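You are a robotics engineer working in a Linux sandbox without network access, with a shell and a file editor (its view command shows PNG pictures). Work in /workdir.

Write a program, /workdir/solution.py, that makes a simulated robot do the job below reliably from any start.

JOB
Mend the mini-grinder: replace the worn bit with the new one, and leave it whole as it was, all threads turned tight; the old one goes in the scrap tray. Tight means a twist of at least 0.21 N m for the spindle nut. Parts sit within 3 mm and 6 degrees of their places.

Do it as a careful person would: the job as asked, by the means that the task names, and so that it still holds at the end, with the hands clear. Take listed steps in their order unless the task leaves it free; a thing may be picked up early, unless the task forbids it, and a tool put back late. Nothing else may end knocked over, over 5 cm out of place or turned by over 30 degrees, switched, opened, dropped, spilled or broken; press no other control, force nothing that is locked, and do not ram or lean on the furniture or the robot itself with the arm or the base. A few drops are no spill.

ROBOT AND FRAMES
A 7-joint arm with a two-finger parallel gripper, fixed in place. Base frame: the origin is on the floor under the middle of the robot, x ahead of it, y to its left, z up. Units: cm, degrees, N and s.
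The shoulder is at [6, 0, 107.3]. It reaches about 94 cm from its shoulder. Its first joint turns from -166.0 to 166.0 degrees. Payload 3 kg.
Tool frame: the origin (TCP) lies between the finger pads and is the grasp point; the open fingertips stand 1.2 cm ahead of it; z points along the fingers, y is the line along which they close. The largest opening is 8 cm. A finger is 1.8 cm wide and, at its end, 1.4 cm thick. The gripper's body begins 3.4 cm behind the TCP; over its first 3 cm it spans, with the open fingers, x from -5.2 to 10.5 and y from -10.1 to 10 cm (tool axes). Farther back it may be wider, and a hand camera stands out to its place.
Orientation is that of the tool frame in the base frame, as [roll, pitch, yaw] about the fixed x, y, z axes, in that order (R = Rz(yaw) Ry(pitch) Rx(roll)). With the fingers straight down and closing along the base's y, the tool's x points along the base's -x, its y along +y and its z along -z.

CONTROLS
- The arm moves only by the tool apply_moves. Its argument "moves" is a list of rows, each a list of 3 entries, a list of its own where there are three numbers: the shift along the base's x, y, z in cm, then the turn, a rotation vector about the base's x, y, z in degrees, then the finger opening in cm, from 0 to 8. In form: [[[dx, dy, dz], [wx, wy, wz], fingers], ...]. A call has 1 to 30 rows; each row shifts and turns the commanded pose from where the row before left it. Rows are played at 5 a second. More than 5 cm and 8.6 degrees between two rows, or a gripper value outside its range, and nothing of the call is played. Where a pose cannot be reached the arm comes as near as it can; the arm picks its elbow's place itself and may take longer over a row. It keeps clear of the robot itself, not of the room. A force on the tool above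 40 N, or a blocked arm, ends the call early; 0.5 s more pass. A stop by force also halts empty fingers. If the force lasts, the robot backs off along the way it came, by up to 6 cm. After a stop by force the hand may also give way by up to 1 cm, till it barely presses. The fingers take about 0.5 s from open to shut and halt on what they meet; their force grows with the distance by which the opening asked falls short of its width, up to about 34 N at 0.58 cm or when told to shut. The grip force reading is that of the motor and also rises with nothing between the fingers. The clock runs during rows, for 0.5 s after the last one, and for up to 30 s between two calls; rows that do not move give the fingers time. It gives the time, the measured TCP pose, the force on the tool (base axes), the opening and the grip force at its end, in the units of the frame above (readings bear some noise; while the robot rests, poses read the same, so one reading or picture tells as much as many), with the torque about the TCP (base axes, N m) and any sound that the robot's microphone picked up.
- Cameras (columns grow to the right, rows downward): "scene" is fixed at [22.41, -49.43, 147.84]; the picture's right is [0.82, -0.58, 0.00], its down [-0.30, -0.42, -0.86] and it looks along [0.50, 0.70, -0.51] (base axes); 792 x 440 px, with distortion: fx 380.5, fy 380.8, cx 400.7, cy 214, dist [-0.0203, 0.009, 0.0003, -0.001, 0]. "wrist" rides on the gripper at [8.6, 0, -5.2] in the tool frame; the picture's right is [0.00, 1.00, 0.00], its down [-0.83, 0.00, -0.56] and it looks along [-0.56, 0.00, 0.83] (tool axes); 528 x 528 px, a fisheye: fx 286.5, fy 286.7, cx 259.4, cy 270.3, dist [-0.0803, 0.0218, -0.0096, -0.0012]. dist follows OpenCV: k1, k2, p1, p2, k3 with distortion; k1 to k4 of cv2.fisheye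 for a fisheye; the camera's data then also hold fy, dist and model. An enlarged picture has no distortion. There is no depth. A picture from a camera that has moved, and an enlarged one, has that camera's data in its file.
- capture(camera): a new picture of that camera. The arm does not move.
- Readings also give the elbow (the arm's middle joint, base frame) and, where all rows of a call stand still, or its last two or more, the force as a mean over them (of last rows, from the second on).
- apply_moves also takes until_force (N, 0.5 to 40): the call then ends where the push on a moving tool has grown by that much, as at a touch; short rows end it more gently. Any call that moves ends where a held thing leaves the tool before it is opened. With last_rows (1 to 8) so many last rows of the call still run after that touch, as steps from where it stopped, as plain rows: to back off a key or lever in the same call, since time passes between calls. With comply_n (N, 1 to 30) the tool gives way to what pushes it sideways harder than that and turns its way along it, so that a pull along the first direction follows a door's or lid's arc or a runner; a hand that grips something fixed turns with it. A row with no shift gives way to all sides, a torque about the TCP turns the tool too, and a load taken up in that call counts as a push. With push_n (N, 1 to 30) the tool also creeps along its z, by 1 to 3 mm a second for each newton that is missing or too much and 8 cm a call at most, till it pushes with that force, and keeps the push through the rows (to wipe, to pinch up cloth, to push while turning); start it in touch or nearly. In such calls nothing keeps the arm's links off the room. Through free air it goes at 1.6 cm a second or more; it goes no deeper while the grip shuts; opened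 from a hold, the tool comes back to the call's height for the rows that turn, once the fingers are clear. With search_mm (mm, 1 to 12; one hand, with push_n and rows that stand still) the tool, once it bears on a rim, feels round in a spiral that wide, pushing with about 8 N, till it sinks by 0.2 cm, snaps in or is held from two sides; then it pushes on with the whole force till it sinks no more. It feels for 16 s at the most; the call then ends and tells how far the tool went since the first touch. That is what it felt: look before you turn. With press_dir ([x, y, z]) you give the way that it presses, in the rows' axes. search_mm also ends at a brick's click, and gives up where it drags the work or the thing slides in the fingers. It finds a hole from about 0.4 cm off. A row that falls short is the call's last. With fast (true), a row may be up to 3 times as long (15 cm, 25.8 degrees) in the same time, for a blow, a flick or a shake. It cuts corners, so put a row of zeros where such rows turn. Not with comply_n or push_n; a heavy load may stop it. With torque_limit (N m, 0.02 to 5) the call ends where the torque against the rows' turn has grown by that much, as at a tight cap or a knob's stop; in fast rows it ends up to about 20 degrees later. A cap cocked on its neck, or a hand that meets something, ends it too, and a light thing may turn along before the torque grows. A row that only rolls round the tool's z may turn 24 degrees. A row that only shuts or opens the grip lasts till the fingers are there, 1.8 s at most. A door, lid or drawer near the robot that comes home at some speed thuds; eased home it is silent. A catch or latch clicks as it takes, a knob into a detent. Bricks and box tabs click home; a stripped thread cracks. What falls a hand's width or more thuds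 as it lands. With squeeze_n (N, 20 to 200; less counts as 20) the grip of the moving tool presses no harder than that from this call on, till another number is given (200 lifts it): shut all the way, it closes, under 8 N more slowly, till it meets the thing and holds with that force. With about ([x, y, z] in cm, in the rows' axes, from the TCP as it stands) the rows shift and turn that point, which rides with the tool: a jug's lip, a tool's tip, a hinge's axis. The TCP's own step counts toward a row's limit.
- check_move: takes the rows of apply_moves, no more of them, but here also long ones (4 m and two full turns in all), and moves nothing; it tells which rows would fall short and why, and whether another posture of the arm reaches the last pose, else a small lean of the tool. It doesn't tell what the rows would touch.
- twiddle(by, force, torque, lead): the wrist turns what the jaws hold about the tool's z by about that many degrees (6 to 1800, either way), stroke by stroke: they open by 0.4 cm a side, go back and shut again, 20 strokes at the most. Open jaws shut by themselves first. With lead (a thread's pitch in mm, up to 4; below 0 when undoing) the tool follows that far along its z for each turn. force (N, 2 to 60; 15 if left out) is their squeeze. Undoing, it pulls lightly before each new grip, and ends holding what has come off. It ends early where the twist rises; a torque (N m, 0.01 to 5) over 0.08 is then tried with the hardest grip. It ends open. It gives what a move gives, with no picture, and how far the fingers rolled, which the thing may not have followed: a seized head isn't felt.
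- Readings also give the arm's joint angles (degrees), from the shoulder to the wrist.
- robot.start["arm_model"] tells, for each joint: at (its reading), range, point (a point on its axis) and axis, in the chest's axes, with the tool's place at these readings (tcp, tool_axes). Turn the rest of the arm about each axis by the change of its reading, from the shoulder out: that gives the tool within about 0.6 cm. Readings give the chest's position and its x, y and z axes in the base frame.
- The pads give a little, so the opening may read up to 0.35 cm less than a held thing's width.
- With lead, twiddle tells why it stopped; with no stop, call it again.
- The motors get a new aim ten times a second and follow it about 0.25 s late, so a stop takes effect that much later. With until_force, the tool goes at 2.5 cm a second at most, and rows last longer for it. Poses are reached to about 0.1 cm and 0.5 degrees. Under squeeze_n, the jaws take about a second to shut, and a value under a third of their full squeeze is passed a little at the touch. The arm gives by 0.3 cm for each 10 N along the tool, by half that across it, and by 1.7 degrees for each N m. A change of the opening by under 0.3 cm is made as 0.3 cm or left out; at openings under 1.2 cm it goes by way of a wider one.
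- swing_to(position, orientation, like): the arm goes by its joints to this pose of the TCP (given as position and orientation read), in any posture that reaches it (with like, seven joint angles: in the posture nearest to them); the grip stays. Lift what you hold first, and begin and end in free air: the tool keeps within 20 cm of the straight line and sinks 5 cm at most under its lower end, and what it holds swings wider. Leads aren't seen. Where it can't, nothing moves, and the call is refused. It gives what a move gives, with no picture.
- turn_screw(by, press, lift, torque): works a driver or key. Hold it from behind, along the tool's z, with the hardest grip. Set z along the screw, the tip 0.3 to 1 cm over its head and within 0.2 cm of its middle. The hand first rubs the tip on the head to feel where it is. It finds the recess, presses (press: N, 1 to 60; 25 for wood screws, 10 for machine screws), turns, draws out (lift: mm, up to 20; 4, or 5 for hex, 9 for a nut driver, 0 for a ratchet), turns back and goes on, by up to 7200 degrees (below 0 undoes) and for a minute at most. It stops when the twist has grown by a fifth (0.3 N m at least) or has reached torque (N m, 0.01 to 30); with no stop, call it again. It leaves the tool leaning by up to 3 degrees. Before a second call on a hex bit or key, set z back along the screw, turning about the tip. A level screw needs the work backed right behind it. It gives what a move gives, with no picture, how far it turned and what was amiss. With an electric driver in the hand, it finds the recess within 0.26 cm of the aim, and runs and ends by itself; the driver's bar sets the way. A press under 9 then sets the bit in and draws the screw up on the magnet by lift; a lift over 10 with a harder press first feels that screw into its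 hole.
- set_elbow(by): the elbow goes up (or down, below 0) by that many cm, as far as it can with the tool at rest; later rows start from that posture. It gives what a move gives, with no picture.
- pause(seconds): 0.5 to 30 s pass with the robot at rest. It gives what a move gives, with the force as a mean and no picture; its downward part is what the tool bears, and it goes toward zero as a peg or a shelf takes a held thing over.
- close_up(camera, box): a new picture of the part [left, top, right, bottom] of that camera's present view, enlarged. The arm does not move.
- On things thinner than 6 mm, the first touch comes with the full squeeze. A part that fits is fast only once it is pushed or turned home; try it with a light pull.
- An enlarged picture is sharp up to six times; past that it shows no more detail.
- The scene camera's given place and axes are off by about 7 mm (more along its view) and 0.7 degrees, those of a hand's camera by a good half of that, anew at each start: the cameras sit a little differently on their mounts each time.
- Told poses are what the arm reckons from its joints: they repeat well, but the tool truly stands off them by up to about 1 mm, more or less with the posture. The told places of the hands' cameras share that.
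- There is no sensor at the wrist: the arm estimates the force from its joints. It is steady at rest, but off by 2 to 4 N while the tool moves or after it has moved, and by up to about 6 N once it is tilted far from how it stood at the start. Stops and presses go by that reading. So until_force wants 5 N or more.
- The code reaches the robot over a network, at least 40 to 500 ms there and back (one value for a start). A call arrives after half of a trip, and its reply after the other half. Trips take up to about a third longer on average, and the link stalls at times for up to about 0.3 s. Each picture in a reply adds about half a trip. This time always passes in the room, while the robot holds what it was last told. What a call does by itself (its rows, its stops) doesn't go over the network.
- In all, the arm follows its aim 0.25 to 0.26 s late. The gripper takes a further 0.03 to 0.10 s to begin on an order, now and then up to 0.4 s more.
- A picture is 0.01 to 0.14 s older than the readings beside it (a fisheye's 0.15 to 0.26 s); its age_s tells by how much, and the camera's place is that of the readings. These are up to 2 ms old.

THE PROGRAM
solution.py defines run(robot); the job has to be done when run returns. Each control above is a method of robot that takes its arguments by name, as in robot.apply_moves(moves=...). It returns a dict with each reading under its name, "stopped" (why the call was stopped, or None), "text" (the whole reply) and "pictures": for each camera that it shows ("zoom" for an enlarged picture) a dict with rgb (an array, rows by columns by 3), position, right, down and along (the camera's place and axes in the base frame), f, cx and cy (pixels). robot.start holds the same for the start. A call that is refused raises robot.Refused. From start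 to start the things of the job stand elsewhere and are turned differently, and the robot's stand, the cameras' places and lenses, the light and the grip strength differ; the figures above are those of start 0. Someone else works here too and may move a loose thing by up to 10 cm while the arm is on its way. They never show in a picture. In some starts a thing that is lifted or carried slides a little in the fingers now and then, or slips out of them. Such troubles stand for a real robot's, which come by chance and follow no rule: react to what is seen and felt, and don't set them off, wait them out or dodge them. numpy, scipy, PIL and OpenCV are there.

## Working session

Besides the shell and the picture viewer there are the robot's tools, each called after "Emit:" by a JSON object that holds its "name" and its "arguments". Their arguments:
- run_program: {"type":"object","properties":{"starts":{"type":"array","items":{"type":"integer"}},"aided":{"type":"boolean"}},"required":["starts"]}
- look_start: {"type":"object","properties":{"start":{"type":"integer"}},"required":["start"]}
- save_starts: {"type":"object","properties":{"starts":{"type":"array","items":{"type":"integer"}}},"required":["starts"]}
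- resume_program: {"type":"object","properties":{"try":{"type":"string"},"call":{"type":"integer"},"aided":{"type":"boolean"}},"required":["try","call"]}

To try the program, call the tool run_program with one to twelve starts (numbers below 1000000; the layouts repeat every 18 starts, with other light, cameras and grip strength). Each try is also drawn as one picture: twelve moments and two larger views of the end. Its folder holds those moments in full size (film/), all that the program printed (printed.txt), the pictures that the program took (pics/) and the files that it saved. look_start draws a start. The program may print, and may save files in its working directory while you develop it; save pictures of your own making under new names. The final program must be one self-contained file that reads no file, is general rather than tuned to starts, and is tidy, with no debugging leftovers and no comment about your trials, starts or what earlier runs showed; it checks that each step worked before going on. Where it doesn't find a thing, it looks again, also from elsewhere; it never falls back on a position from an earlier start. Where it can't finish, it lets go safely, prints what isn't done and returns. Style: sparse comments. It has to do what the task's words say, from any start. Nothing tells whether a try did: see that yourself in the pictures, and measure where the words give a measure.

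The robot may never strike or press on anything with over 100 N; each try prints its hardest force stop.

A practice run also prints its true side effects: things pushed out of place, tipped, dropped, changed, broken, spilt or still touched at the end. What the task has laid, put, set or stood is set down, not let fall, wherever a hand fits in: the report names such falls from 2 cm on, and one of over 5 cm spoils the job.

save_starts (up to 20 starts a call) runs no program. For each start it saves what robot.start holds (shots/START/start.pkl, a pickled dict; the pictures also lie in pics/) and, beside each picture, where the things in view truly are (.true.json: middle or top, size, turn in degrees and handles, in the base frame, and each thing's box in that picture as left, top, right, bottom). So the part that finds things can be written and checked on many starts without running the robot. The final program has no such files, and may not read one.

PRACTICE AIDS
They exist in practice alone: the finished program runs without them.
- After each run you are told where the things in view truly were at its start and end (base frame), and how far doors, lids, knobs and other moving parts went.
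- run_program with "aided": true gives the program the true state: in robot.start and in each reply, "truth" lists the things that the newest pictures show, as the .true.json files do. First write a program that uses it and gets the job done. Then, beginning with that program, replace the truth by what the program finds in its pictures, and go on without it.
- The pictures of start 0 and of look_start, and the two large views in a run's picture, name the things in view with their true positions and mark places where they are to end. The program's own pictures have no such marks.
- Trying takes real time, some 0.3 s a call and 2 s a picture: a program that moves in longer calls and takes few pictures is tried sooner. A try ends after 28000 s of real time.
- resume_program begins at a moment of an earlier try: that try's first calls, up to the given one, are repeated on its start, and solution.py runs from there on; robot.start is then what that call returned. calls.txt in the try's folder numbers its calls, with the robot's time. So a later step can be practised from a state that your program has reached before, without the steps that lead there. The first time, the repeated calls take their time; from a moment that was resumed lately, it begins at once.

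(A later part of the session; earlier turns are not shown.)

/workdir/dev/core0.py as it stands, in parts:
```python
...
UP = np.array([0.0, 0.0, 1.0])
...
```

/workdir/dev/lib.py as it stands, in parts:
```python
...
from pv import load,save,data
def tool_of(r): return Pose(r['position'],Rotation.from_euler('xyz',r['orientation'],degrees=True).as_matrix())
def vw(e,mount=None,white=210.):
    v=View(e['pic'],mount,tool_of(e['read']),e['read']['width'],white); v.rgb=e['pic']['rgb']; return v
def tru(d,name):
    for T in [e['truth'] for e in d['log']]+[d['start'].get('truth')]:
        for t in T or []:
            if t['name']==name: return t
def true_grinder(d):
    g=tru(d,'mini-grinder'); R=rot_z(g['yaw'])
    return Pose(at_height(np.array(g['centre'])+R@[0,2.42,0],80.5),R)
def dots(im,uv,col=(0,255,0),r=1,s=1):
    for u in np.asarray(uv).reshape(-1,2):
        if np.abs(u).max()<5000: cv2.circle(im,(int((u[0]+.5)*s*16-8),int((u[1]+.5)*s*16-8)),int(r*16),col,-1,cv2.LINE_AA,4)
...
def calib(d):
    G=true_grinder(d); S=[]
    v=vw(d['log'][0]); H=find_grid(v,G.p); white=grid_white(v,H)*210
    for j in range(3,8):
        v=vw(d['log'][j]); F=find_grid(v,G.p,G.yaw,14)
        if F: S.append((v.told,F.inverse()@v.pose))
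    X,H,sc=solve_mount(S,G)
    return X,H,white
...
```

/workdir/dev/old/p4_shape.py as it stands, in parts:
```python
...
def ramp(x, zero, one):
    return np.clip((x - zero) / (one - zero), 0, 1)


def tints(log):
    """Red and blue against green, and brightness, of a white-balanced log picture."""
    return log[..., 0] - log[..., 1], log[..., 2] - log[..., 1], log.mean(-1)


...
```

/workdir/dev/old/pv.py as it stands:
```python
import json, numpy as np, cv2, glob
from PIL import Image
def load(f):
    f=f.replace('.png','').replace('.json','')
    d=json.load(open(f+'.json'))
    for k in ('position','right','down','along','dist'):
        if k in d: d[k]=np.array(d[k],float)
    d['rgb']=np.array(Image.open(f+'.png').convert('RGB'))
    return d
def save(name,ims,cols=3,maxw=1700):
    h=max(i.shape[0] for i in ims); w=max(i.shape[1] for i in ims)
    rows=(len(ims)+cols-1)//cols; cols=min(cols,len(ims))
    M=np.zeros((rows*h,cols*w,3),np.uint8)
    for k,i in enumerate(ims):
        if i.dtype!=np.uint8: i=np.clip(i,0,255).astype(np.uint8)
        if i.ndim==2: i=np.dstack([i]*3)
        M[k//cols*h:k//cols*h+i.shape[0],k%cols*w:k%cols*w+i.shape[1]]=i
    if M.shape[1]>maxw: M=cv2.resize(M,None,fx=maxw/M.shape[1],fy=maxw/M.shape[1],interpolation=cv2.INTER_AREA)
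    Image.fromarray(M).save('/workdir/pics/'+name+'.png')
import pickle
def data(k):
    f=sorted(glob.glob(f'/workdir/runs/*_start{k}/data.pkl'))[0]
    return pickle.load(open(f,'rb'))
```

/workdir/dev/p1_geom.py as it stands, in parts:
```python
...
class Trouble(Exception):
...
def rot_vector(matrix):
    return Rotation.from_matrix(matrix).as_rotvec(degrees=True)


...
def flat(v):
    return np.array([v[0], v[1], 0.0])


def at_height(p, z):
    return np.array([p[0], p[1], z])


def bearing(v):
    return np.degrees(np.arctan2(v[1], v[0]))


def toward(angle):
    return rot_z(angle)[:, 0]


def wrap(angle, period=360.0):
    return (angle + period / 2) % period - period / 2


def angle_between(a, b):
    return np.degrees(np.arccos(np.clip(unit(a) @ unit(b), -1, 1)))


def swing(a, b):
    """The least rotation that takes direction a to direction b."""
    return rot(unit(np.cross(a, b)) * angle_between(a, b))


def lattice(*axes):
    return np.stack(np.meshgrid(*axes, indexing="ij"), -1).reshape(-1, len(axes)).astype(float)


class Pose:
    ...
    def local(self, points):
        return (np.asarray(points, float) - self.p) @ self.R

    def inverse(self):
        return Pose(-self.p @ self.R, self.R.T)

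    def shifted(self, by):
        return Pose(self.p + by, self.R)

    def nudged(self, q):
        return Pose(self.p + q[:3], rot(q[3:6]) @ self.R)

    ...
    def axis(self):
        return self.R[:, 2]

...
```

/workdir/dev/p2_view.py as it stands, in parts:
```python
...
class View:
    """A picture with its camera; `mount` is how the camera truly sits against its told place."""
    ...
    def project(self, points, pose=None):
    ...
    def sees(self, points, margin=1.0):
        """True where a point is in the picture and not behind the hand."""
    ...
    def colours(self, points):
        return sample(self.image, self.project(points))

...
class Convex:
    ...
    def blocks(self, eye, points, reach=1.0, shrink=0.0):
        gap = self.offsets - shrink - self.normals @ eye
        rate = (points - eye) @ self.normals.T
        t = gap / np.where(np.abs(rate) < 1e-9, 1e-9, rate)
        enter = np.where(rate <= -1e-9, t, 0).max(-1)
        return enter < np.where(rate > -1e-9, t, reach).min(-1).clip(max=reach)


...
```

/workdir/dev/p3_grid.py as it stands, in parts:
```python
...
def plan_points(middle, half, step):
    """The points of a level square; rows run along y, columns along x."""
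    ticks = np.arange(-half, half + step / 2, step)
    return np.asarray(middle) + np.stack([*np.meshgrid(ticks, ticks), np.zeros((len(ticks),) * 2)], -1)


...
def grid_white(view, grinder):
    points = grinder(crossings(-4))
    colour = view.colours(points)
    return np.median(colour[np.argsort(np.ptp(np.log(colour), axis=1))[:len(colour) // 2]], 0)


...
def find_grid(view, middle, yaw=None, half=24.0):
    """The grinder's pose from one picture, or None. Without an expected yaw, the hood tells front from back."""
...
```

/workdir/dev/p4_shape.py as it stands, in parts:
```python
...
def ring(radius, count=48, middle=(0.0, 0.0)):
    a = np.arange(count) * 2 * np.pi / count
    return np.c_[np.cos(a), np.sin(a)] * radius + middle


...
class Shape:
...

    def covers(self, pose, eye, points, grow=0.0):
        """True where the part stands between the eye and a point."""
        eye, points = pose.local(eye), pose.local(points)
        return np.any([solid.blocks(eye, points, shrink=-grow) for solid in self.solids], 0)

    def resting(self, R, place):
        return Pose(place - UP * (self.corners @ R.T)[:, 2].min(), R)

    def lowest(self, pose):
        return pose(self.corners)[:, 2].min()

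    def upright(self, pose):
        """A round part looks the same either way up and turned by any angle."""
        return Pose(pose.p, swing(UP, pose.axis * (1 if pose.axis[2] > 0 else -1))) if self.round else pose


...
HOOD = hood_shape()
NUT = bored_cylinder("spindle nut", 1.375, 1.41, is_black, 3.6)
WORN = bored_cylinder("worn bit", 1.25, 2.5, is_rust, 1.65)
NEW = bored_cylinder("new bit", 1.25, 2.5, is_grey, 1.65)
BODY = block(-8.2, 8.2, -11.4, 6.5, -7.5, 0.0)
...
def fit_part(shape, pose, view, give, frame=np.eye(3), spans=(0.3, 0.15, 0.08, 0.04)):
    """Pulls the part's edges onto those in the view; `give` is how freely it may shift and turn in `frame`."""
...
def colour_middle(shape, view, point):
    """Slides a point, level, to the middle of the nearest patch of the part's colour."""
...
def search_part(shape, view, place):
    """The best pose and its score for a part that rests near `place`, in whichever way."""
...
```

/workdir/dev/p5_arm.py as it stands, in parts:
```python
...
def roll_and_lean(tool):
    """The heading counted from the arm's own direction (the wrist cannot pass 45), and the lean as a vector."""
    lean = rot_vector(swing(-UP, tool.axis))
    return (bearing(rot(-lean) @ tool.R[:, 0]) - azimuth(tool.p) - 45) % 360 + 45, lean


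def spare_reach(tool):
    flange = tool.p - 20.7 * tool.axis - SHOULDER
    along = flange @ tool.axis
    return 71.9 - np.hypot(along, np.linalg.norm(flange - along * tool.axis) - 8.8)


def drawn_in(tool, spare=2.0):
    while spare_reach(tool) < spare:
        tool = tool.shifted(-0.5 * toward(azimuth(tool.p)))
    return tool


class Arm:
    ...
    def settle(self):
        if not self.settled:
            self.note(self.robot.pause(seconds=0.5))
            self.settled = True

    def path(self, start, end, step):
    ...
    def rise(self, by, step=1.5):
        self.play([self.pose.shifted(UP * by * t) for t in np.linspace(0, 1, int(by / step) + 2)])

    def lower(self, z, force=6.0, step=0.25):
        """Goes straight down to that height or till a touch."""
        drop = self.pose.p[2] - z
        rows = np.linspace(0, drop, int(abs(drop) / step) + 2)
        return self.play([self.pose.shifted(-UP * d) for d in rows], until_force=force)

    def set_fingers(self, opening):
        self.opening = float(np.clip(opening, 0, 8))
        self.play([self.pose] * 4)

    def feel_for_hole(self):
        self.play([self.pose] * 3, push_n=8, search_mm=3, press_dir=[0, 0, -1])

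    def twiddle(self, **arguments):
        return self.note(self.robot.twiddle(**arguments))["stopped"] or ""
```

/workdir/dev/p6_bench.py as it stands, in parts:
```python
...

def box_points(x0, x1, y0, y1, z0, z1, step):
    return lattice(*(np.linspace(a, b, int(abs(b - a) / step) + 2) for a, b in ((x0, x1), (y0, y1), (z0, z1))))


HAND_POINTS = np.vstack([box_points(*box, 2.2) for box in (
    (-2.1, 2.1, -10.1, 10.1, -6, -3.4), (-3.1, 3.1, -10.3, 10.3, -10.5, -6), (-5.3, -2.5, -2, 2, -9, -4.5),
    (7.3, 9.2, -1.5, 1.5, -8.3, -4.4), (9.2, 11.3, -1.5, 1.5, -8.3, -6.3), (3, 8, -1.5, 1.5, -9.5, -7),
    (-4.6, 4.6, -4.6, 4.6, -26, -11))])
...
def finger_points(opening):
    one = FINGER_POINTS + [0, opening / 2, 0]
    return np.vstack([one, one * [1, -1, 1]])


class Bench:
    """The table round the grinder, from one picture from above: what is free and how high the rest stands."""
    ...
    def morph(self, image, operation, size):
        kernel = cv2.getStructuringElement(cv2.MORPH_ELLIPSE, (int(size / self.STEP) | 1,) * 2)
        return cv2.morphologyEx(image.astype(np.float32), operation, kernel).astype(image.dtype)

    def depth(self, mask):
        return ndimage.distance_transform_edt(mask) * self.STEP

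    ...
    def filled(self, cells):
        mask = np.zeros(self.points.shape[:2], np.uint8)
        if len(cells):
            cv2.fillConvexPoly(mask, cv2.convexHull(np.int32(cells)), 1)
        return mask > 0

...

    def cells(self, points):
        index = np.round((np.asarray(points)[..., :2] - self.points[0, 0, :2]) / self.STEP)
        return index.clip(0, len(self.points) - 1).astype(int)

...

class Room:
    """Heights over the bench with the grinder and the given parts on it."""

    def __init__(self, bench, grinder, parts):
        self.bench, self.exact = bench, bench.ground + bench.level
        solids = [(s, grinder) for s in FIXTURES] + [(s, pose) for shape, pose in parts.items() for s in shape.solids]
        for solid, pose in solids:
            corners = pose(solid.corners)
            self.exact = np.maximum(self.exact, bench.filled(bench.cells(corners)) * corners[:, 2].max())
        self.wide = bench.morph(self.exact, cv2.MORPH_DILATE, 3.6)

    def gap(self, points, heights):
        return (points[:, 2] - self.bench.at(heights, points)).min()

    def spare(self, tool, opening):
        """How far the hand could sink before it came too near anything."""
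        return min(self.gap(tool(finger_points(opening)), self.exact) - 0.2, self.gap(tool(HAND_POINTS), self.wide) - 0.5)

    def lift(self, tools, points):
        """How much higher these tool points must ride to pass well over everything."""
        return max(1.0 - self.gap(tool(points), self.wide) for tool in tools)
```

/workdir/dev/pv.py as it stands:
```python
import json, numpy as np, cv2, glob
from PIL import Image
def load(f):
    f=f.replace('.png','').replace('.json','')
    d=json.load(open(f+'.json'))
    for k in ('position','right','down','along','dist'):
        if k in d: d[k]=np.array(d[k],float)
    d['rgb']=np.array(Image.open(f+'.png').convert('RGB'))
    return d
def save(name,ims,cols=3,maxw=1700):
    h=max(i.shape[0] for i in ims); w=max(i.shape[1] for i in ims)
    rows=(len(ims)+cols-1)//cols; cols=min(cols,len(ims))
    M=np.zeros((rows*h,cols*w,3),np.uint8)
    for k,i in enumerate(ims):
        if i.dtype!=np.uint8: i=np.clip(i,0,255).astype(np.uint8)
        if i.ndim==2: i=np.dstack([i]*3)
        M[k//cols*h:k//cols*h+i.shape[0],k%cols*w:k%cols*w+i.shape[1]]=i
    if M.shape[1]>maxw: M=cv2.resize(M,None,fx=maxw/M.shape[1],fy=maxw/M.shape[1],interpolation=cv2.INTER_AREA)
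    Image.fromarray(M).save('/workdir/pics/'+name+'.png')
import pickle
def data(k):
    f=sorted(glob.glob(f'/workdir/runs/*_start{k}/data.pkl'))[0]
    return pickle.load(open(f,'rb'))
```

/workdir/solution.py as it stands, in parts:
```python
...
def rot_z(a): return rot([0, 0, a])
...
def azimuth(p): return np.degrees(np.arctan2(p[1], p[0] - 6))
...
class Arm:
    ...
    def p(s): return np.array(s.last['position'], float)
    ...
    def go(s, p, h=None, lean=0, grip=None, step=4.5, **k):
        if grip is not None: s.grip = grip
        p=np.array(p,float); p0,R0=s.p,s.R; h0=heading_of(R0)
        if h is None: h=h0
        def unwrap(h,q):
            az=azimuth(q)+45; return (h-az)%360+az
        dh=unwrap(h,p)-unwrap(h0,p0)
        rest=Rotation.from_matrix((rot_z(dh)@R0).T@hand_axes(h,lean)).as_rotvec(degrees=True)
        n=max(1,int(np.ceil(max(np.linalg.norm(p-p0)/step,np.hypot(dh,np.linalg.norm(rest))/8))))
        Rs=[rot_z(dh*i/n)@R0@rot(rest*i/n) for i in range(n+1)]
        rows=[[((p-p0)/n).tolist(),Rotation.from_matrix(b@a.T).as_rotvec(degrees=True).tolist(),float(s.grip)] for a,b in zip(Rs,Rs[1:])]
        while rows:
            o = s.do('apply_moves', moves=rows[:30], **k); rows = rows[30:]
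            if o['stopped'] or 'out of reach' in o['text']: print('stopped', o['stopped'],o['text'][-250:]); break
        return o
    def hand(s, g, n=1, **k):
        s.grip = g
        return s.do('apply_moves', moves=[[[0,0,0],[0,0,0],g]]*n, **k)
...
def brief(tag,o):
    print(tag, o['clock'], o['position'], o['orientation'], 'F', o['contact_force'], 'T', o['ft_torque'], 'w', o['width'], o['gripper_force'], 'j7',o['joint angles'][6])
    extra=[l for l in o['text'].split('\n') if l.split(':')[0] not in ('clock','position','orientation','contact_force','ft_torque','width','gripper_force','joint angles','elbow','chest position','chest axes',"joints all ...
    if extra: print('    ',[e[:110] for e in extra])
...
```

```bash
cd /workdir/dev; cat > t9.py <<'E'
from lib import *
import pickle
def likely(view):
    points=plan_points([30,0,77],80,0.5)
    seen=view.sees(points)&(view.pose.local(points)[...,2]>10)
    def near(kind,up,spread): return ndimage.gaussian_filter(kind(view.colours(points+up*UP))*seen,2*spread)
    s=near(is_yellow,0,5)*near(is_red,7,6)*near(is_table,-4,12)
    pk=(s==ndimage.maximum_filter(s,40))&(s>1e-5)
    o=np.argsort(-s[pk])
    return points[pk][o],s[pk][o]
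for k in range(36):
    if k<18:
        st=pickle.load(open(f'/workdir/shots/{k}/start.pkl','rb')); G=true_grinder(data(k+18))
    else: st=data(k)['start']; G=true_grinder(data(k))
    P,s=likely(View(st['pictures']['scene']))
    print(k,[((p-G.p)[:2].round().astype(int).tolist(),round(float(x*1e3),1)) for p,x in zip(P[:2],s)],end=' | ')
E
python3 t9.py
```

```text
0 [([0, -6], 49.6), ([-20, -33], 0.8)] | 1 [([-4, 4], 17.9), ([16, 11], 2.5)] | 2 [([-3, 5], 8.7)] | 3 [([-4, 3], 30.9)] | 4 [([0, 6], 8.6)] | 5 [([0, -7], 25.9), ([-12, -45], 0.2)] | 6 [([-2, -6], 13.0), ([21, 9], 5.1)] | 7 [([1, -4], 49.5), ([11, 24], 3.2)] | 8 [([-4, 2], 17.7), ([23, 4], 2.8)] | 9 [([1, -7], 45.1), ([-2, -65], 0.2)] | 10 [([-1, -3], 31.7), ([25, 6], 12.5)] | 11 [([-4, 3], 12.3)] | 12 [([-3, 4], 12.2)] | 13 [([-4, -5], 31.7), ([-8, -68], 0.1)] | 14 [([-4, -8], 24.3), ([12, 13], 0.9)] | 15 [([0, -4], 36.9), ([5, 28], 3.7)] | 16 [([-1, 6], 11.7)] | 17 [([-4, 2], 20.8), ([23, 0], 1.1)] | 18 [([-3, 4], 14.5)] | 19 [([0, 4], 14.2)] | 20 [([1, 4], 15.4), ([66, -39], 1.2)] | 21 [([-1, -6], 62.6), ([-13, -60], 0.2)] | 22 [([-3, 6], 11.5)] | 23 [([-4, 5], 18.5)] | 24 [([-1, -1], 16.0), ([25, 14], 8.0)] | 25 [([3, -2], 40.6), ([14, 29], 3.8)] | 26 [([-6, 2], 21.6), ([21, 4], 3.0)] | 27 [([-6, 3], 10.6)] | 28 [([-6, 2], 16.7), ([26, 4], 2.5)] | 29 [([-6, 3], 31.7), ([41, -41], 0.0)] | 30 [([1, -8], 41.4), ([-16, -36], 0.7)] | 31 [([-5, 1], 33.8), ([7, 24], 17.1)] | 32 [([-1, -2], 17.1), ([16, 20], 2.1)] | 33 [([2, -4], 64.0), ([7, 29], 4.3)] | 34 [([-5, 1], 4.3), ([16, 7], 1.8)] | 35 [([-6, -5], 43.9), ([-13, -50], 0.5)] | 
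```

```bash
cd /workdir/dev; python3 - <<'E'
s=open('p6_bench.py').read()
s=s.replace('''        return max(1.0 - self.gap(tool(points), self.wide) for tool in tools)''','''        heights = np.maximum(self.wide, self.bench.level + 3.0)
        return max(1.0 - self.gap(tool(points), heights) for tool in tools)''')
s=s.replace('''class Room:''','''def likely_grinders(view):
    """Places where yellow and red stand together on the green table, the best first."""
    points = plan_points([30.0, 0.0, USUAL_LEVEL], 80.0, 0.5)
    seen = view.sees(points) & (view.pose.local(points)[..., 2] > 10)
    score = np.prod([ndimage.gaussian_filter(kind(view.colours(points + up * UP)) * seen, spread)
                     for kind, up, spread in ((is_yellow, -3, 10), (is_red, 4, 12), (is_table, -7, 24))], 0)
    return summits(points, score, 40, 0.001)[:3]


def summits(points, score, apart, least):
    tops = (score == ndimage.maximum_filter(score, apart)) & (score > least)
    return list(points[tops][np.argsort(-score[tops])])


class Room:''')
s=s.replace('''def box_points(''','''USUAL_LEVEL = 80.0


def box_points(''',1)
s=s.replace('''    def cells(self, points):''','''    def likely(self, shape, grinder):
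        """Places on the table or the grid that show a patch of the part's colour and size, the best first."""
        view, spread = self.view, min(shape.size, 3.5) / self.STEP
        on_grid = self.filled(self.cells(grinder(BODY.corners)))
        on_table = self.morph(self.seen, cv2.MORPH_DILATE, 2) & (self.depth(self.top) > 1) & ~self.tall & ~on_grid
        points = self.points + UP * np.where(on_grid, -BODY.low, 0)[..., None]
        score = np.zeros(on_grid.shape)
        for up, region in ((0.0, on_table), (-BODY.low, on_grid)):
            there = self.points + UP * (up + 0.6 * shape.size)
            colour = view.colours(there)
            if up:
                colour = self.morph(colour, cv2.MORPH_CLOSE if shape is NUT else cv2.MORPH_OPEN, 1.0)
            mask = shape.colour(colour) * view.sees(there)
            if shape is NEW:
                mask = mask * ramp(tints(colour)[2], -1.4 if not up else -0.8, -0.4)
            mask = mask * (region if up else self.seen)
            score += region * (ndimage.gaussian_filter(mask, 0.45 * spread) - ndimage.gaussian_filter(mask, 1.3 * spread))
        return summits(points, score, int(2 * spread), 0.06)

    def cells(self, points):''')
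open('p6_bench.py','w').write(s)
E
cat > p7_job.py <<'E'
# ---------------------------------------------------------------- the job

THREAD = 1.25
TIGHT = 0.35
SURE = 0.45


class Job:
    def __init__(self, robot):
        self.robot, self.arm = robot, Arm(robot)
        self.mount, self.white = None, 210.0
        self.grinder = self.bench = self.lens = self.camera = None
        self.mounted, self.loose = {WORN, NUT, HOOD}, {}
        self.held = self.in_hand = None
        self.tries = 0

    @property
    def front(self):
        return self.grinder.yaw - 90

    def parts(self, but=None):
        poses = {**{shape: self.grinder @ shape.seat for shape in self.mounted}, **self.loose}
        return {shape: pose for shape, pose in poses.items() if shape not in (but, self.held)}

    def room(self, but=None):
        return Room(self.bench, self.grinder, self.parts(but))

    # ------------------------------------------------------------ looking

    def view(self, picture):
        return View(picture, self.mount, self.arm.pose, self.arm.width, self.white)

    def look(self):
        self.arm.settle()
        self.lens = self.view(self.robot.capture(camera="wrist")["pictures"]["wrist"])
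        self.camera = self.arm.pose.inverse() @ self.lens.pose
        return self.lens

    def look_closely(self, point, radius):
        self.arm.settle()
        camera = self.arm.pose @ self.camera
        half = np.clip(radius * self.lens.f[0] / np.linalg.norm(point - camera.p), 44, 160)
        middle = np.clip(self.lens.project(point, camera), half, self.lens.size - 1 - half)
        box = [int(v) for v in (*(middle - half), *(middle + half))]
        return self.view(self.robot.close_up(camera="wrist", box=box)["pictures"]["zoom"])

    def spot_grinder(self, view, near, yaw, levels=(0, -1, 1)):
        for level in levels:
            found = find_grid(view, near + level * UP, yaw)
            if found:
                return found
        return None

    def see_grinder(self):
        view = self.look()
        found = self.spot_grinder(view, self.grinder.p, self.grinder.yaw)
        if not found or found.tilt > 3:
            raise Trouble("the grinder is not in view")
        moved = np.linalg.norm(found.p - self.grinder.p) > 1.5
        self.grinder = Pose(found.p, rot_z(found.yaw))
        return moved

    def overview_pose(self, place, aside=0.0, back=7.0):
        out = azimuth(place)
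        height = 15.0 if self.held else 24.5
        return drawn_in(Pose(place + rot_z(out) @ [-back, aside, height], hand(out + 180)))

    def find_grinder(self):
        self.grinder = self.bench = self.mount = None
        places = likely_grinders(View(self.robot.capture(camera="scene")["pictures"]["scene"]))
        sweep = sorted(range(-90, 91, 30), key=lambda a: abs(a - azimuth(self.arm.pose.p)))
        for place in places + [at_height(SHOULDER, USUAL_LEVEL) + 65 * toward(a) for a in sweep]:
            self.arm.go(self.overview_pose(place))
            view = self.look()
            found = self.spot_grinder(view, place, None, (0, 1.5, -1.5, 3, -3, 4.5, -4.5))
            if found:
                self.grinder, self.white = found, self.white * grid_white(view, found)
                return
        raise Trouble("the grinder was not found")

    def calibrate(self):
        """Works out how the hand's camera truly sits, from the grid seen from several sides."""
        sightings = []
        for turn, lean, height in ((0, 0, 16), (0, 20, 13), (-65, 0, 12), (0, -20, 14), (65, 0, 12), (0, 0, 10)):
            self.travel(drawn_in(Pose(self.grinder([0, -2, height]), hand(self.front + turn, lean))))
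            view = self.look()
            found = self.spot_grinder(view, self.grinder.p, self.grinder.yaw)
            if found:
                sightings.append((view.told, found.inverse() @ view.pose))
        if len(sightings) < 5:
            raise Trouble("the grid was not seen from enough sides")
        mount, grinder, scatter = solve_mount(sightings, self.grinder)
        if scatter > 0.15 + 0.05 * self.tries:
            raise Trouble("the views of the grid disagree")
        self.mount, self.grinder = mount, grinder

    def survey(self, aside=0.0, back=7.0):
        """Looks over the whole bench, so that whatever has been moved is known."""
        for _ in range(2):
            self.travel(self.overview_pose(self.grinder.p, aside, back))
            if not self.see_grinder():
                break
        self.bench = Bench(self.lens, self.grinder, self.parts())

    def get_bearings(self):
        self.find_grinder()
        self.survey()
        self.calibrate()

    def see_part(self, shape, poses, give):
        """The part's pose, if a close look finds it at or near one of the expected poses."""
        middle = np.mean([pose.p for pose in poses], 0)
        view = self.look_closely(middle, 1.15 * shape.size + 1.0 + np.linalg.norm(poses[0].p - middle))
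        fits = [fit_part(shape, pose, view, give, pose.R) for pose in poses]
        pose, score = max(((p, s * (shape.colour(view.colours(shape.skin(p, view))).mean())) for p, s in fits), key=lambda f: f[1])
        self.log("see", shape, pose, score, view)
        return pose if score > SURE else None

    def see_seat(self, shape):
        """The part's pose in the grinder's frame, if it is on its seat or perched over it."""
        raised = [self.grinder @ shape.seat.shifted(UP * up) for up in np.arange(0, 4.3 - shape.lowest(shape.seat), 0.35)]
        pose = self.see_part(shape, raised, [0.05, 0.05, 0.3, 2, 2, 2] if shape.round else [0.3, 0.3, 0.3, 5, 5, 5])
        return pose and self.grinder.inverse() @ pose

    def see_held(self):
        tool = self.arm.pose
        slid = [self.in_hand.nudged(np.array([x, 0, z, 0, turn, 0]))
                for x, z, turn in lattice((0, -0.5, 0.5), (0, -0.3, 0.4, 0.8), (0, -15, 15))]
        for poses in (slid[:1], slid):
            pose = self.see_part(self.held, [tool @ p for p in poses], [0.5, 0.5, 0.5, 5, 5, 5])
            if pose:
                self.in_hand = tool.inverse() @ pose
                return
        raise Trouble(f"the {self.held.name} is not seen in the fingers")

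    def inspect(self, shape, place):
        """A close look for a part that may lie at this place in any way."""
        room, out = self.room(shape), azimuth(place) + 180
        for turn in (0, 45, -45, 90, -90, 130, -130):
            tool = drawn_in(Pose(place + 13 * UP, hand(out + turn)))
            tool = tool.shifted(UP * max(0.0, 1.0 - room.spare(tool, 8.0)))
            eye = self.grinder.local((tool @ self.camera).p)
            if not BODY.blocks(eye, self.grinder.local(place + 0.3 * UP), shrink=-0.1):
                break
        self.arm.opening = 8.0
        self.travel(tool)
        middle = colour_middle(shape, self.look(), place + 0.6 * shape.size * UP)
        view = self.look_closely(middle, shape.size + 2.0)
        pose, score = search_part(shape, view, at_height(middle, place[2]))
        self.log("search", shape, pose, score, view)
        return pose if score > SURE and -0.6 < shape.lowest(pose) - place[2] < 2.0 else None

    def find(self, shape):
        for aside, back in ((0, 7), (18, 5), (-18, 5), (0, -8), (0, 22)):
            if aside or back != 7:
                self.survey(aside, back)
            others = [pose.p for other, pose in self.parts(shape).items() if other.round and other not in self.mounted]
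            places = [p for p in self.bench.likely(shape, self.grinder) if all(np.linalg.norm(p - o) > 2.5 for o in others)]
            for place in places[:3]:
                pose = self.inspect(shape, place)
                if pose:
                    return pose
        raise Trouble(f"the {shape.name} was not found")

    # ------------------------------------------------------------ handling

    def travel(self, target):
        """Up, across and down, no higher than it takes to pass over everything."""
        arm = self.arm
        z = target.p[2]
        if self.bench:
            points = [HAND_POINTS, finger_points(max(arm.width, arm.opening))]
            points += [self.in_hand(self.held.corners)] if self.held else []
            way = arm.path(*(Pose(flat(pose.p), pose.R) for pose in (arm.pose, target)), 1.0)
            z = self.room().lift(way, np.vstack(points))
        step = 3.0 if self.held else 4.5
        if arm.pose.p[2] < z - 0.2:
            arm.go(Pose(at_height(arm.pose.p, z), arm.pose.R), step)
        if target.p[2] < z - 0.2:
            arm.go(Pose(at_height(target.p, z), target.R), step)
            arm.go(target, 1.5, until_force=12)
        else:
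            arm.go(target, step)

    def best(self, options, opening, room):
        """Of (cost, tool pose) pairs, the cheapest that is in reach and free."""
        for _, tool in sorted(options, key=lambda option: option[0]):
            if spare_reach(tool) > 0.8 and 85 < roll_and_lean(tool)[0] < 368 and room.spare(tool, opening) > 0:
                return tool
        raise Trouble("no free way to reach the place")

    def plan_grip(self, shape, pose):
        if not shape.round:
            headings = pose.yaw + np.array([-90, 90])
        elif pose.tilt > 6:
            headings = bearing(pose.axis) + np.array([0, 180])
        else:
            headings = self.front + np.arange(0, 360, 10)
        options = []
        for heading in headings:
            along = np.degrees(np.arctan2(-pose.axis @ toward(heading), pose.axis[2]))
            for lean in [np.clip(along, -30, 50) * (abs(along) > 3), *range(-30, 51, 5)]:
                R = hand(heading, lean)
                off = abs(wrap(along - lean, 180 if shape.round else 360))
                cost = 0.2 * off + (off > 6) * 10 + max(0, off - (50 if lean < 0 else 30))
                cost += 0.02 * abs(wrap(heading - self.front))
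                options += [(cost + 5 * depth, Pose(pose(shape.grip) - depth * R[:, 2], R)) for depth in (0.9, 1.25)]
        return self.best(options, shape.width + 1.6, self.room(shape))

    def approach(self, shape, pose):
        """Brings the open fingers round the part, looking once more on the way; gives the part's pose."""
        self.arm.opening = shape.width + 1.6
        self.travel(self.plan_grip(shape, pose).shifted(4.0 * UP))
        if shape in self.mounted:
            if self.see_grinder():
                raise Trouble("the grinder has been moved")
            seen = self.see_seat(shape)
            if seen and shape.round:
                seen = Pose(seen.p * UP)
            seen = seen and self.grinder @ seen
        else:
            seen = self.see_part(shape, [pose], [0.5, 0.5, 0.5, 5, 5, 5])
        if not seen:
            self.mounted.discard(shape)
            self.loose.pop(shape, None)
            raise Trouble(f"the {shape.name} is not where it was")
        seen = shape.upright(seen)
        tool = self.plan_grip(shape, seen)
        if np.linalg.norm(rot_vector(tool.R @ self.arm.pose.R.T)) > 12:
            self.travel(tool.shifted(4.0 * UP))
        self.arm.go(tool.shifted(3.0 * UP))
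        self.arm.lower(tool.p[2], force=8, step=0.5)
        if self.arm.pose.p[2] > tool.p[2] + 0.25:
            raise Trouble(f"the fingers met something on the way to the {shape.name}")
        return seen

    def take(self, shape):
        if self.held is shape:
            return
        if shape not in self.mounted and shape not in self.loose:
            self.loose[shape] = self.find(shape)
        pose = self.approach(shape, self.parts()[shape])
        if shape is NUT and shape in self.mounted:
            pose = self.unscrew()
        self.arm.set_fingers(0)
        if abs(self.arm.width - shape.width) > 0.3:
            self.arm.set_fingers(shape.width + 1.6)
            raise Trouble(f"the fingers did not close on the {shape.name}")
        self.held, self.in_hand = shape, self.arm.pose.inverse() @ pose
        self.loose.pop(shape, None)
        self.arm.go(self.arm.pose.shifted(UP * (5.0 if shape in self.mounted else 2.0)), 0.7)
        self.mounted.discard(shape)
        self.see_held()

    def release(self):
        shape, self.held = self.held, None
        self.arm.set_fingers(self.arm.width + 1.4)
        return shape

    def plan_set_down(self, spots):
        """The tool's pose that stands the held part on one of the (cost, place) spots, as upright as may be."""
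        shape, held = self.held, self.in_hand
        pitch = np.degrees(np.arctan2(held.axis[0], -held.axis[2]))
        pitch = wrap(pitch, 180) if shape.round else pitch
        options = []
        for heading in self.front + np.arange(0, 360, 15):
            for lean in [np.clip(pitch, -30, 50), *np.arange(-30, 51, 5)]:
                if abs(lean - pitch) < max(26, abs(pitch) - 20):
                    R = hand(heading, lean)
                    offset = (shape.resting(R @ held.R, np.zeros(3)) @ held.inverse()).p
                    cost = 0.4 * abs(lean - pitch) + 0.015 * abs(wrap(heading - self.front))
                    options += [(cost + extra, Pose(place + offset, R)) for extra, place in spots]
        return self.best(options, shape.width + 1.4, self.room())

    def set_down(self, spots, ground):
        shape, tool = self.held, self.plan_set_down(spots)
        place = at_height((tool @ self.in_hand).p, spots[0][1][2])
        self.travel(tool.shifted(3.5 * UP))
        self.see_held()
        view, around = self.look(), place + np.c_[ring(shape.size + 1.0), np.zeros(48)]
        shown = view.sees(around) & ~shape.covers(self.arm.pose @ self.in_hand, view.pose.p, around, 0.4)
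        if shown.sum() > 8 and ground(view.colours(around[shown])).mean() < 0.75:
            raise Trouble(f"the place for the {shape.name} is not clear")
        tool = Pose(tool.p + UP * (place[2] - shape.lowest(tool @ self.in_hand)), tool.R)
        self.arm.go(tool.shifted(0.8 * UP), 1.0, until_force=8)
        self.arm.lower(tool.p[2] - 0.5)
        if self.arm.pose.p[2] > tool.p[2] + 0.5:
            raise Trouble(f"something is in the way of the {shape.name}")
        pose = shape.upright(self.arm.pose @ self.in_hand)
        self.release()
        if pose.tilt < 30:
            self.loose[shape] = shape.resting(swing(pose.axis, UP) @ pose.R, at_height(pose.p, place[2]))
        self.arm.rise(3.0)

    def park(self):
        bench, size = self.bench, self.held.size
        clear = bench.depth(bench.free & (self.room().exact < bench.level + 0.1))[::7, ::7]
        places = bench.points[::7, ::7]
        cost = 0.12 * np.linalg.norm(flat(self.arm.pose.p) - places * [1, 1, 0], axis=-1) - np.minimum(clear, size + 7)
        cost += 0.5 * np.maximum(np.linalg.norm((places - SHOULDER)[..., :2], axis=-1) - 70, 0)
        spots = sorted(zip(cost[clear > size + 2], places[clear > size + 2]), key=lambda spot: spot[0])
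        if not spots:
            raise Trouble("there is no free place on the table")
        self.set_down(spots[:80], is_table)

    # ------------------------------------------------------------ the steps

    def unscrew(self):
        for _ in range(4):
            if "come off" in self.arm.twiddle(by=-1440, lead=-THREAD, force=25, torque=1.0):
                return self.arm.pose @ Pose([0, 0, 0.9], DOWN)
        raise Trouble("the nut does not come off")

    def take_off(self, shape):
        self.take(shape)
        self.park()

    def scrap(self):
        if self.bench.tray is None:
            raise Trouble("the scrap tray was not found")
        self.take(WORN)
        middle = self.bench.points[self.bench.tray].mean(0) + 0.4 * UP
        self.bench.ground[self.bench.depth(self.bench.tray) > 0.9] = 0.4
        self.set_down([(0.0, middle)], is_blue)

    def fetch(self, shape):
        """Takes the part so that it points along the fingers, standing it up first where it doesn't."""
        for _ in range(4):
            self.take(shape)
            if angle_between(self.in_hand.axis, -UP) < 10:
                return
            self.park()
            self.survey()
        raise Trouble(f"the {shape.name} would not stand up")

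    def seating_pose(self):
        seat = self.grinder @ self.held.seat
        if self.held.round:
            R = hand(self.front)
            seat = Pose(seat.p, swing(R @ self.in_hand.axis, UP) @ R @ self.in_hand.R)
        return seat @ self.in_hand.inverse()

    def put_on(self, shape, stop=0.0):
        """Lowers the part over the spindle till it rests, `stop` above its seat."""
        self.fetch(shape)
        hover = UP * (5.0 - shape.lowest(shape.seat))
        self.travel(self.seating_pose().shifted(hover))
        for _ in range(3):
            if self.see_grinder():
                raise Trouble("the grinder has been moved")
            self.see_held()
            tool = self.seating_pose()
            error = np.linalg.norm(tool.p + hover - self.arm.pose.p)
            self.arm.go(tool.shifted(hover))
            if error < 0.12:
                break
        self.mounted.add(shape)
        goal = tool.p[2] + stop
        self.arm.lower(goal - 0.4)
        self.log("lowered", shape, self.arm.pose.p[2] - goal)
        if self.arm.pose.p[2] > goal + 0.2:
            self.arm.feel_for_hole()
            self.arm.lower(goal - 0.4)
            self.log("felt", shape, self.arm.pose.p[2] - goal)
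        if self.arm.pose.p[2] > goal + 0.2:
            raise Trouble(f"the {shape.name} does not go on")
        self.release()

    def seat_error(self, shape):
        """How high the part stands over its seat, or None if it is not square on it."""
        self.arm.opening = shape.width + 2.5
        self.travel(Pose(self.grinder(shape.seat(shape.grip) + 5.0 * UP), hand(self.front)))
        self.see_grinder()
        pose = self.see_seat(shape)
        if not pose:
            self.mounted.discard(shape)
            raise Trouble(f"the {shape.name} is not on the grinder")
        shift = pose.p - shape.seat.p
        self.log("seat", shape, shift, pose.tilt)
        square = np.linalg.norm(shift[:2]) < 0.25 and pose.tilt < 4 and (shape.round or abs(pose.yaw) < 4)
        return shift[2] if square else np.inf

    def fit(self, shape):
        if self.held is shape or shape not in self.mounted or self.seat_error(shape) > 0.2:
            self.put_on(shape)
            if self.seat_error(shape) > 0.2:
                raise Trouble(f"the {shape.name} is not down on its seat")

    def screw_on(self):
        if self.held is NUT or NUT not in self.mounted or self.seat_error(NUT) > 0.9:
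            self.put_on(NUT, stop=0.7)
        for _ in range(4):
            self.approach(NUT, self.grinder @ NUT.seat)
            if "torque" in self.arm.twiddle(by=1440, lead=THREAD, force=20, torque=TIGHT):
                break
        else:
            raise Trouble("the nut does not get tight")
        if self.seat_error(NUT) > 0.15:
            raise Trouble("the nut is stuck above the bit")

    def recover(self):
        if self.held and self.arm.width < 0.5 * self.held.width:
            self.held = None
        self.arm.opening = 0.0 if self.held else min(8.0, max(self.arm.width, 3.0))
        self.arm.rise(5.0)

    def attempt(self, step):
        for self.tries in range(6):
            try:
                if self.mount:
                    self.survey()
                step()
                return True
            except (Trouble, self.robot.Refused) as trouble:
                print(f"Trouble: {trouble}")
                self.recover()
        return False

    def log(self, *_):
        pass


def run(robot):
    job = Job(robot)
    steps = [("find the grinder", job.get_bearings),
             ("take the hood off", lambda: job.take_off(HOOD)),
             ("take the nut off", lambda: job.take_off(NUT)),
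             ("put the worn bit in the scrap tray", job.scrap),
             ("fit the new bit", lambda: job.fit(NEW)),
             ("screw the nut on tight", job.screw_on),
             ("fit the hood", lambda: job.fit(HOOD)),
             ("stand clear", lambda: None)]
    for index, (_, step) in enumerate(steps):
        if not job.attempt(step):
            print("Not done:", "; ".join(what for what, _ in steps[index:]))
            return
    print("Done.")
E
python3 - <<'E'
s=open('/workdir/dev/p4_shape.py').read()
s=s.replace('''    def covers(self''','''    def skin(self, pose, view):
        """Points inside the part that the view shows."""
        points = np.vstack([s.corners.mean(0) + k * (s.corners - s.corners.mean(0)) for s in self.solids for k in (0.6, 0.85)])
        points = pose(points)
        return np.vstack([points[view.sees(points)], pose.p])

    def covers(self''')
open('/workdir/dev/p4_shape.py','w').write(s)
E
cat > dbg.py <<'E'


# ======== development only
np.set_printoptions(precision=2, suppress=True, linewidth=200)
import pickle as _pk
_n = [0]
def _truth(job, name):
    for t in getattr(job.robot, '_truth', None) or []:
        if t['name'] == name: return t
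def _log(self, tag, *a):
    t = self.arm.robot._clock
    if tag in ('see', 'search'):
        shape, pose, score, view = a
        _n[0] += 1
        im = np.clip(view.image * 210 - 12, 0, 255).astype(np.uint8).copy()
        for u in view.project(pose(shape.shown(pose, view)[0])):
            cv2.circle(im, (int(u[0] * 16), int(u[1] * 16)), 13, (0, 255, 0), -1, cv2.LINE_AA, 4)
        cv2.putText(im, '%d %s %.2f' % (_n[0], shape.name, score), (5, 22), 0, .8, (255, 255, 0), 2)
        cv2.imwrite('fit%03d.jpg' % _n[0], im[..., ::-1])
        tr = _truth(self, shape.name); e = ''
        if tr: e = 'err %s' % (pose.p + (pose.axis * .82 if shape is HOOD else 0) - tr['centre'])
        if self.held is shape:
            h = self.arm.pose.inverse() @ pose
            print('%.0f #%d pic%d held %s %s ax %s s%.2f %s' % (t, _n[0], self.robot._calls, shape.name, h.p, h.axis, score, e))
        else:
            print('%.0f #%d pic%d %s %s %s tilt %.0f s%.2f %s' % (t, _n[0], self.robot._calls, tag, shape.name, pose.p, pose.tilt, score, e))
    else:
        print('%.0f' % t, tag, *[getattr(x, 'name', None) or np.round(x, 2) for x in a])
Job.log = _log
class _Spy:
    def __init__(s, r):
        s._r = r; s.start = r.start; s.Refused = r.Refused; s._clock = r.start['clock']; s._truth = r.start.get('truth'); s._calls = 0
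    def __getattr__(s, n):
        f = getattr(s._r, n)
        def g(**k):
            o = f(**k); s._calls += 1
            s._clock = o.get('clock', s._clock)
            if o.get('truth') and o.get('pictures'): s._truth = o['truth']
            if n == 'twiddle':
                print('%.0f call%d twiddle' % (s._clock, s._calls), k, o['position'], o['width'], o.get('fingers rolled'), o.get('strokes'), o['stopped'])
            elif o.get('stopped') and not k.get('until_force') or 'out of reach' in o['text'] or 'sound' in o or k.get('search_mm'):
                ex = [l[:140] for l in o['text'].split('\n') if l.split(':')[0] not in ('clock','position','orientation','contact_force','ft_torque','width','gripper_force','joint angles','elbow','chest position','chest axes',"joints allow a turn about the tool's z of",'mean force')]
                print('%.0f call%d' % (s._clock, s._calls), n, o.get('position'), ex)
            return o
        return g
_solve = solve_mount
def solve_mount(*a):
    r = _solve(*a); print('mount', len(a[0]), r[0].p, rot_vector(r[0].R), 'G', r[1].p, round(r[1].yaw, 1), 'scatter %.3f' % r[2]); return r
_sg = Job.see_grinder
def _sg2(self):
    g = self.grinder; m = _sg(self)
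    d = self.grinder.p - g.p
    if np.abs(d).max() > .1 and self.mount: print('%.0f grinder shift' % self.robot._clock, d, round(self.grinder.yaw - g.yaw, 1))
    return m
Job.see_grinder = _sg2
_run = run
def run(robot):
    spy = _Spy(robot); _run(spy); print('clock', spy._clock, 'calls', spy._calls)
E
cat > build.sh <<'E'
#!/bin/bash
cd /workdir/dev; cat p[0-9]_*.py > ../solution.py
for f in "$@"; do cat $f >> ../solution.py; done
python3 -c "import ast;ast.parse(open('/workdir/solution.py').read())" && wc -l ../solution.py
E
chmod +x build.sh
cat > t9.py <<'E'
from lib import *
import time
class R: 
    start=None
for k in range(18,36):
    d=data(k); X,H,white=calib(d); v=vw(d['log'][0],X,white)
    R.start=d['start']; j=Job(R); j.grinder=H
    j.bench=Bench(v,H,j.parts()); B=tru(d,'new bit')
    L=j.bench.likely(NEW,H)
    v=vw(d['log'][10],X,white); p,_=search_part(NEW,v,at_height(B['centre'],H.p[2]-7.5))
    t=time.time()
    try:
        tool=j.plan_grip(NEW,p); ro,le=roll_and_lean(tool); m='roll %d lean %d depth %.2f off %d reach %.1f'%(ro,np.degrees(np.arcsin(tool.R[2,0])),np.linalg.norm(tool.p-p.p),angle_between(-tool.axis,p.axis),spare_reach(tool))
        j.held=NEW; j.in_hand=tool.inverse()@p; j.arm.pose=tool
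        j.set_down=lambda spots,g: spots and j.__dict__.update(T=j.plan_set_down(spots))
        j.park(); T=j.T; m+=' | park %s roll %d lean %d tilt %d'%((T.p-H.p).round(),roll_and_lean(T)[0],np.degrees(np.arcsin(T.R[2,0])),NEW.upright(T@j.in_hand).tilt)
    except Trouble as e: m=str(e)
    print(k,len(L),[(x-B['centre'])[:2].round(1).tolist() for x in L[:2]],m,round(time.time()-t,1))
E
python3 t9.py
```

```text
18 29 [[1.1, -0.2], [-8.5, 7.3]] roll 153 lean 0 depth 0.90 off 0 reach 9.2 | park [  4. -17.  -5.] roll 233 lean 0 tilt 0 0.1
19 25 [[0.6, -0.6], [-21.3, -1.5]] roll 208 lean 0 depth 0.90 off 0 reach 17.2 | park [ 10. -20.  -5.] roll 215 lean 0 tilt 0 0.1
20 28 [[0.5, -0.4], [-1.9, 18.8]] roll 199 lean 0 depth 0.90 off 0 reach 27.9 | park [ 16. -30.  -5.] roll 211 lean 0 tilt 0 0.1
21 32 [[2.5, 22.0], [-1.1, 19.0]] roll 204 lean 0 depth 0.90 off 0 reach 15.5 | park [ 14. -38.  -5.] roll 217 lean 0 tilt 0 0.1
22 38 [[-0.2, -0.2], [-2.9, 25.0]] roll 213 lean -29 depth 0.90 off 119 reach 16.7 | park [ 10. -28.  -5.] roll 113 lean 49 tilt 10 0.0
23 35 [[0.7, -0.4], [6.1, 16.4]] roll 234 lean 0 depth 0.90 off 0 reach 12.6 | park [  6. -30.  -5.] roll 204 lean 0 tilt 0 0.1
24 22 [[1.0, -0.3], [-7.1, 4.2]] roll 175 lean 45 depth 1.25 off 44 reach 4.0 | park [ 20. -28.  -5.] roll 253 lean -29 tilt 14 0.0
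25 30 [[2.2, 0.2], [-8.9, 8.0]] roll 155 lean 0 depth 0.90 off 0 reach 7.7 | park [ 18. -24.  -5.] roll 195 lean 0 tilt 0 0.1
26 31 [[0.3, -0.5], [-19.5, -7.4]] no free way to reach the place 0.2
27 31 [[2.0, -0.5], [4.1, 18.1]] roll 208 lean 0 depth 0.90 off 0 reach 4.4 | park [ -1. -24.  -5.] roll 207 lean 0 tilt 0 0.1
28 33 [[0.9, -0.6], [12.9, 46.8]] roll 271 lean 0 depth 0.90 off 0 reach 1.8 | park [ 20. -34.  -5.] roll 240 lean 0 tilt 0 0.1
29 28 [[0.4, -0.5], [-1.1, 35.8]] roll 198 lean -29 depth 0.90 off 119 reach 18.8 | park [ -2. -24.  -5.] roll 116 lean 50 tilt 10 0.0
30 31 [[0.7, -0.5], [-5.3, 8.2]] roll 259 lean 0 depth 0.90 off 0 reach 7.0 | park [  2. -26.  -5.] roll 197 lean 0 tilt 0 0.1
31 32 [[0.7, -0.5], [-6.8, 16.9]] roll 236 lean 0 depth 0.90 off 0 reach 11.3 | park [  4. -22.  -5.] roll 229 lean 0 tilt 0 0.1
32 23 [[0.5, -0.1], [-18.7, -9.4]] no free way to reach the place 0.0
33 27 [[1.6, 0.5], [-7.7, 2.6]] roll 266 lean -25 depth 0.90 off 24 reach 0.8 | park [  7. -20.  -5.] roll 194 lean -24 tilt 1 0.1
34 27 [[0.6, -0.4], [-7.8, 8.0]] roll 286 lean 5 depth 0.90 off 19 reach 7.7 | park [  5. -22.  -5.] roll 164 lean -19 tilt 0 0.1
35 28 [[1.0, -1.0], [-4.1, 23.0]] roll 247 lean 0 depth 1.25 off 0 reach 8.2 | park [ 12. -30.  -5.] roll 256 lean 0 tilt 0 0.1
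```

```bash
cd /workdir/dev; cat > t10.py <<'E'
from lib import *
class R: start=None
ims=[]
for k in (26,32,33,28,24,34):
    d=data(k); X,H,white=calib(d); v=vw(d['log'][0],X,white)
    R.start=d['start']; j=Job(R); j.grinder=H
    j.bench=b=Bench(v,H,j.parts()); B=tru(d,'new bit'); j.mounted=set()
    v2=vw(d['log'][10],X,white); p,_=search_part(NEW,v2,at_height(B['centre'],H.p[2]-7.5))
    room=j.room(); res=[]
    for h in range(0,360,10):
        for lean in range(-30,51,5):
            Rr=hand(h,lean); T=Pose(p.p-1.25*Rr[:,2],Rr)
            if spare_reach(T)>.8 and 85<roll_and_lean(T)[0]<368: res.append((round(room.spare(T,4.1),1),h,lean,T))
    res.sort(key=lambda r:(-min(r[0],.1),abs(r[2])))
    print(k,H.local(p.p).round(1),round(H.yaw),[r[:3] for r in res[:5]])
    im=v.colours(b.points)*200; im[...,0]+=np.sqrt((room.exact-b.level).clip(0))*25
    im=cv2.resize(im.clip(0,255).astype(np.uint8),None,fx=3,fy=3)
    P=res[0][3](HAND_POINTS); P=P[P[:,2]<H.p[2]+1]
    dots(im,(P[:,:2]-b.points[0,0,:2])/.3,(255,255,0),1.5,3)
    c=b.cells(p.p)*3; ims.append(im[c[1]-250:c[1]+250,c[0]-250:c[0]+250][::-1])
save('m',ims,3)
E
python3 t10.py
```

```text
26 [19.3  6.1 -6.2] -28 [(np.float64(-0.7), 210, -15), (np.float64(-1.9), 210, -20), (np.float64(-2.6), 230, -10), (np.float64(-2.6), 20, 35), (np.float64(-2.9), 220, -15)]
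32 [14.8  9.5 -6.1] -37 [(np.float64(-3.2), 220, -20), (np.float64(-3.2), 230, -20), (np.float64(-3.5), 220, -25), (np.float64(-3.5), 230, -25), (np.float64(-3.9), 10, 25)]
33 [12.4  8.5 -6.2] -60 [(np.float64(0.7), 110, 25), (np.float64(0.4), 290, -25), (np.float64(-0.8), 120, 5), (np.float64(-1.0), 300, -5), (np.float64(-1.3), 310, 0)]
28 [18.6 -4.8 -6.2] -13 [(np.float64(1.3), 0, 0), (np.float64(1.3), 10, 0), (np.float64(1.3), 20, 0), (np.float64(0.5), 30, 0), (np.float64(0.5), 130, 0)]
24 [ 13.7 -10.7  -6.3] -19 [(np.float64(0.3), 160, 15), (np.float64(0.6), 170, 15), (np.float64(0.1), 340, -15), (np.float64(0.1), 350, -15), (np.float64(0.2), 160, 20)]
34 [14.8 11.1 -5.7] -85 [(np.float64(0.9), 0, 0), (np.float64(1.5), 170, 0), (np.float64(0.9), 180, 0), (np.float64(0.5), 260, 0), (np.float64(0.5), 270, 0)]
```

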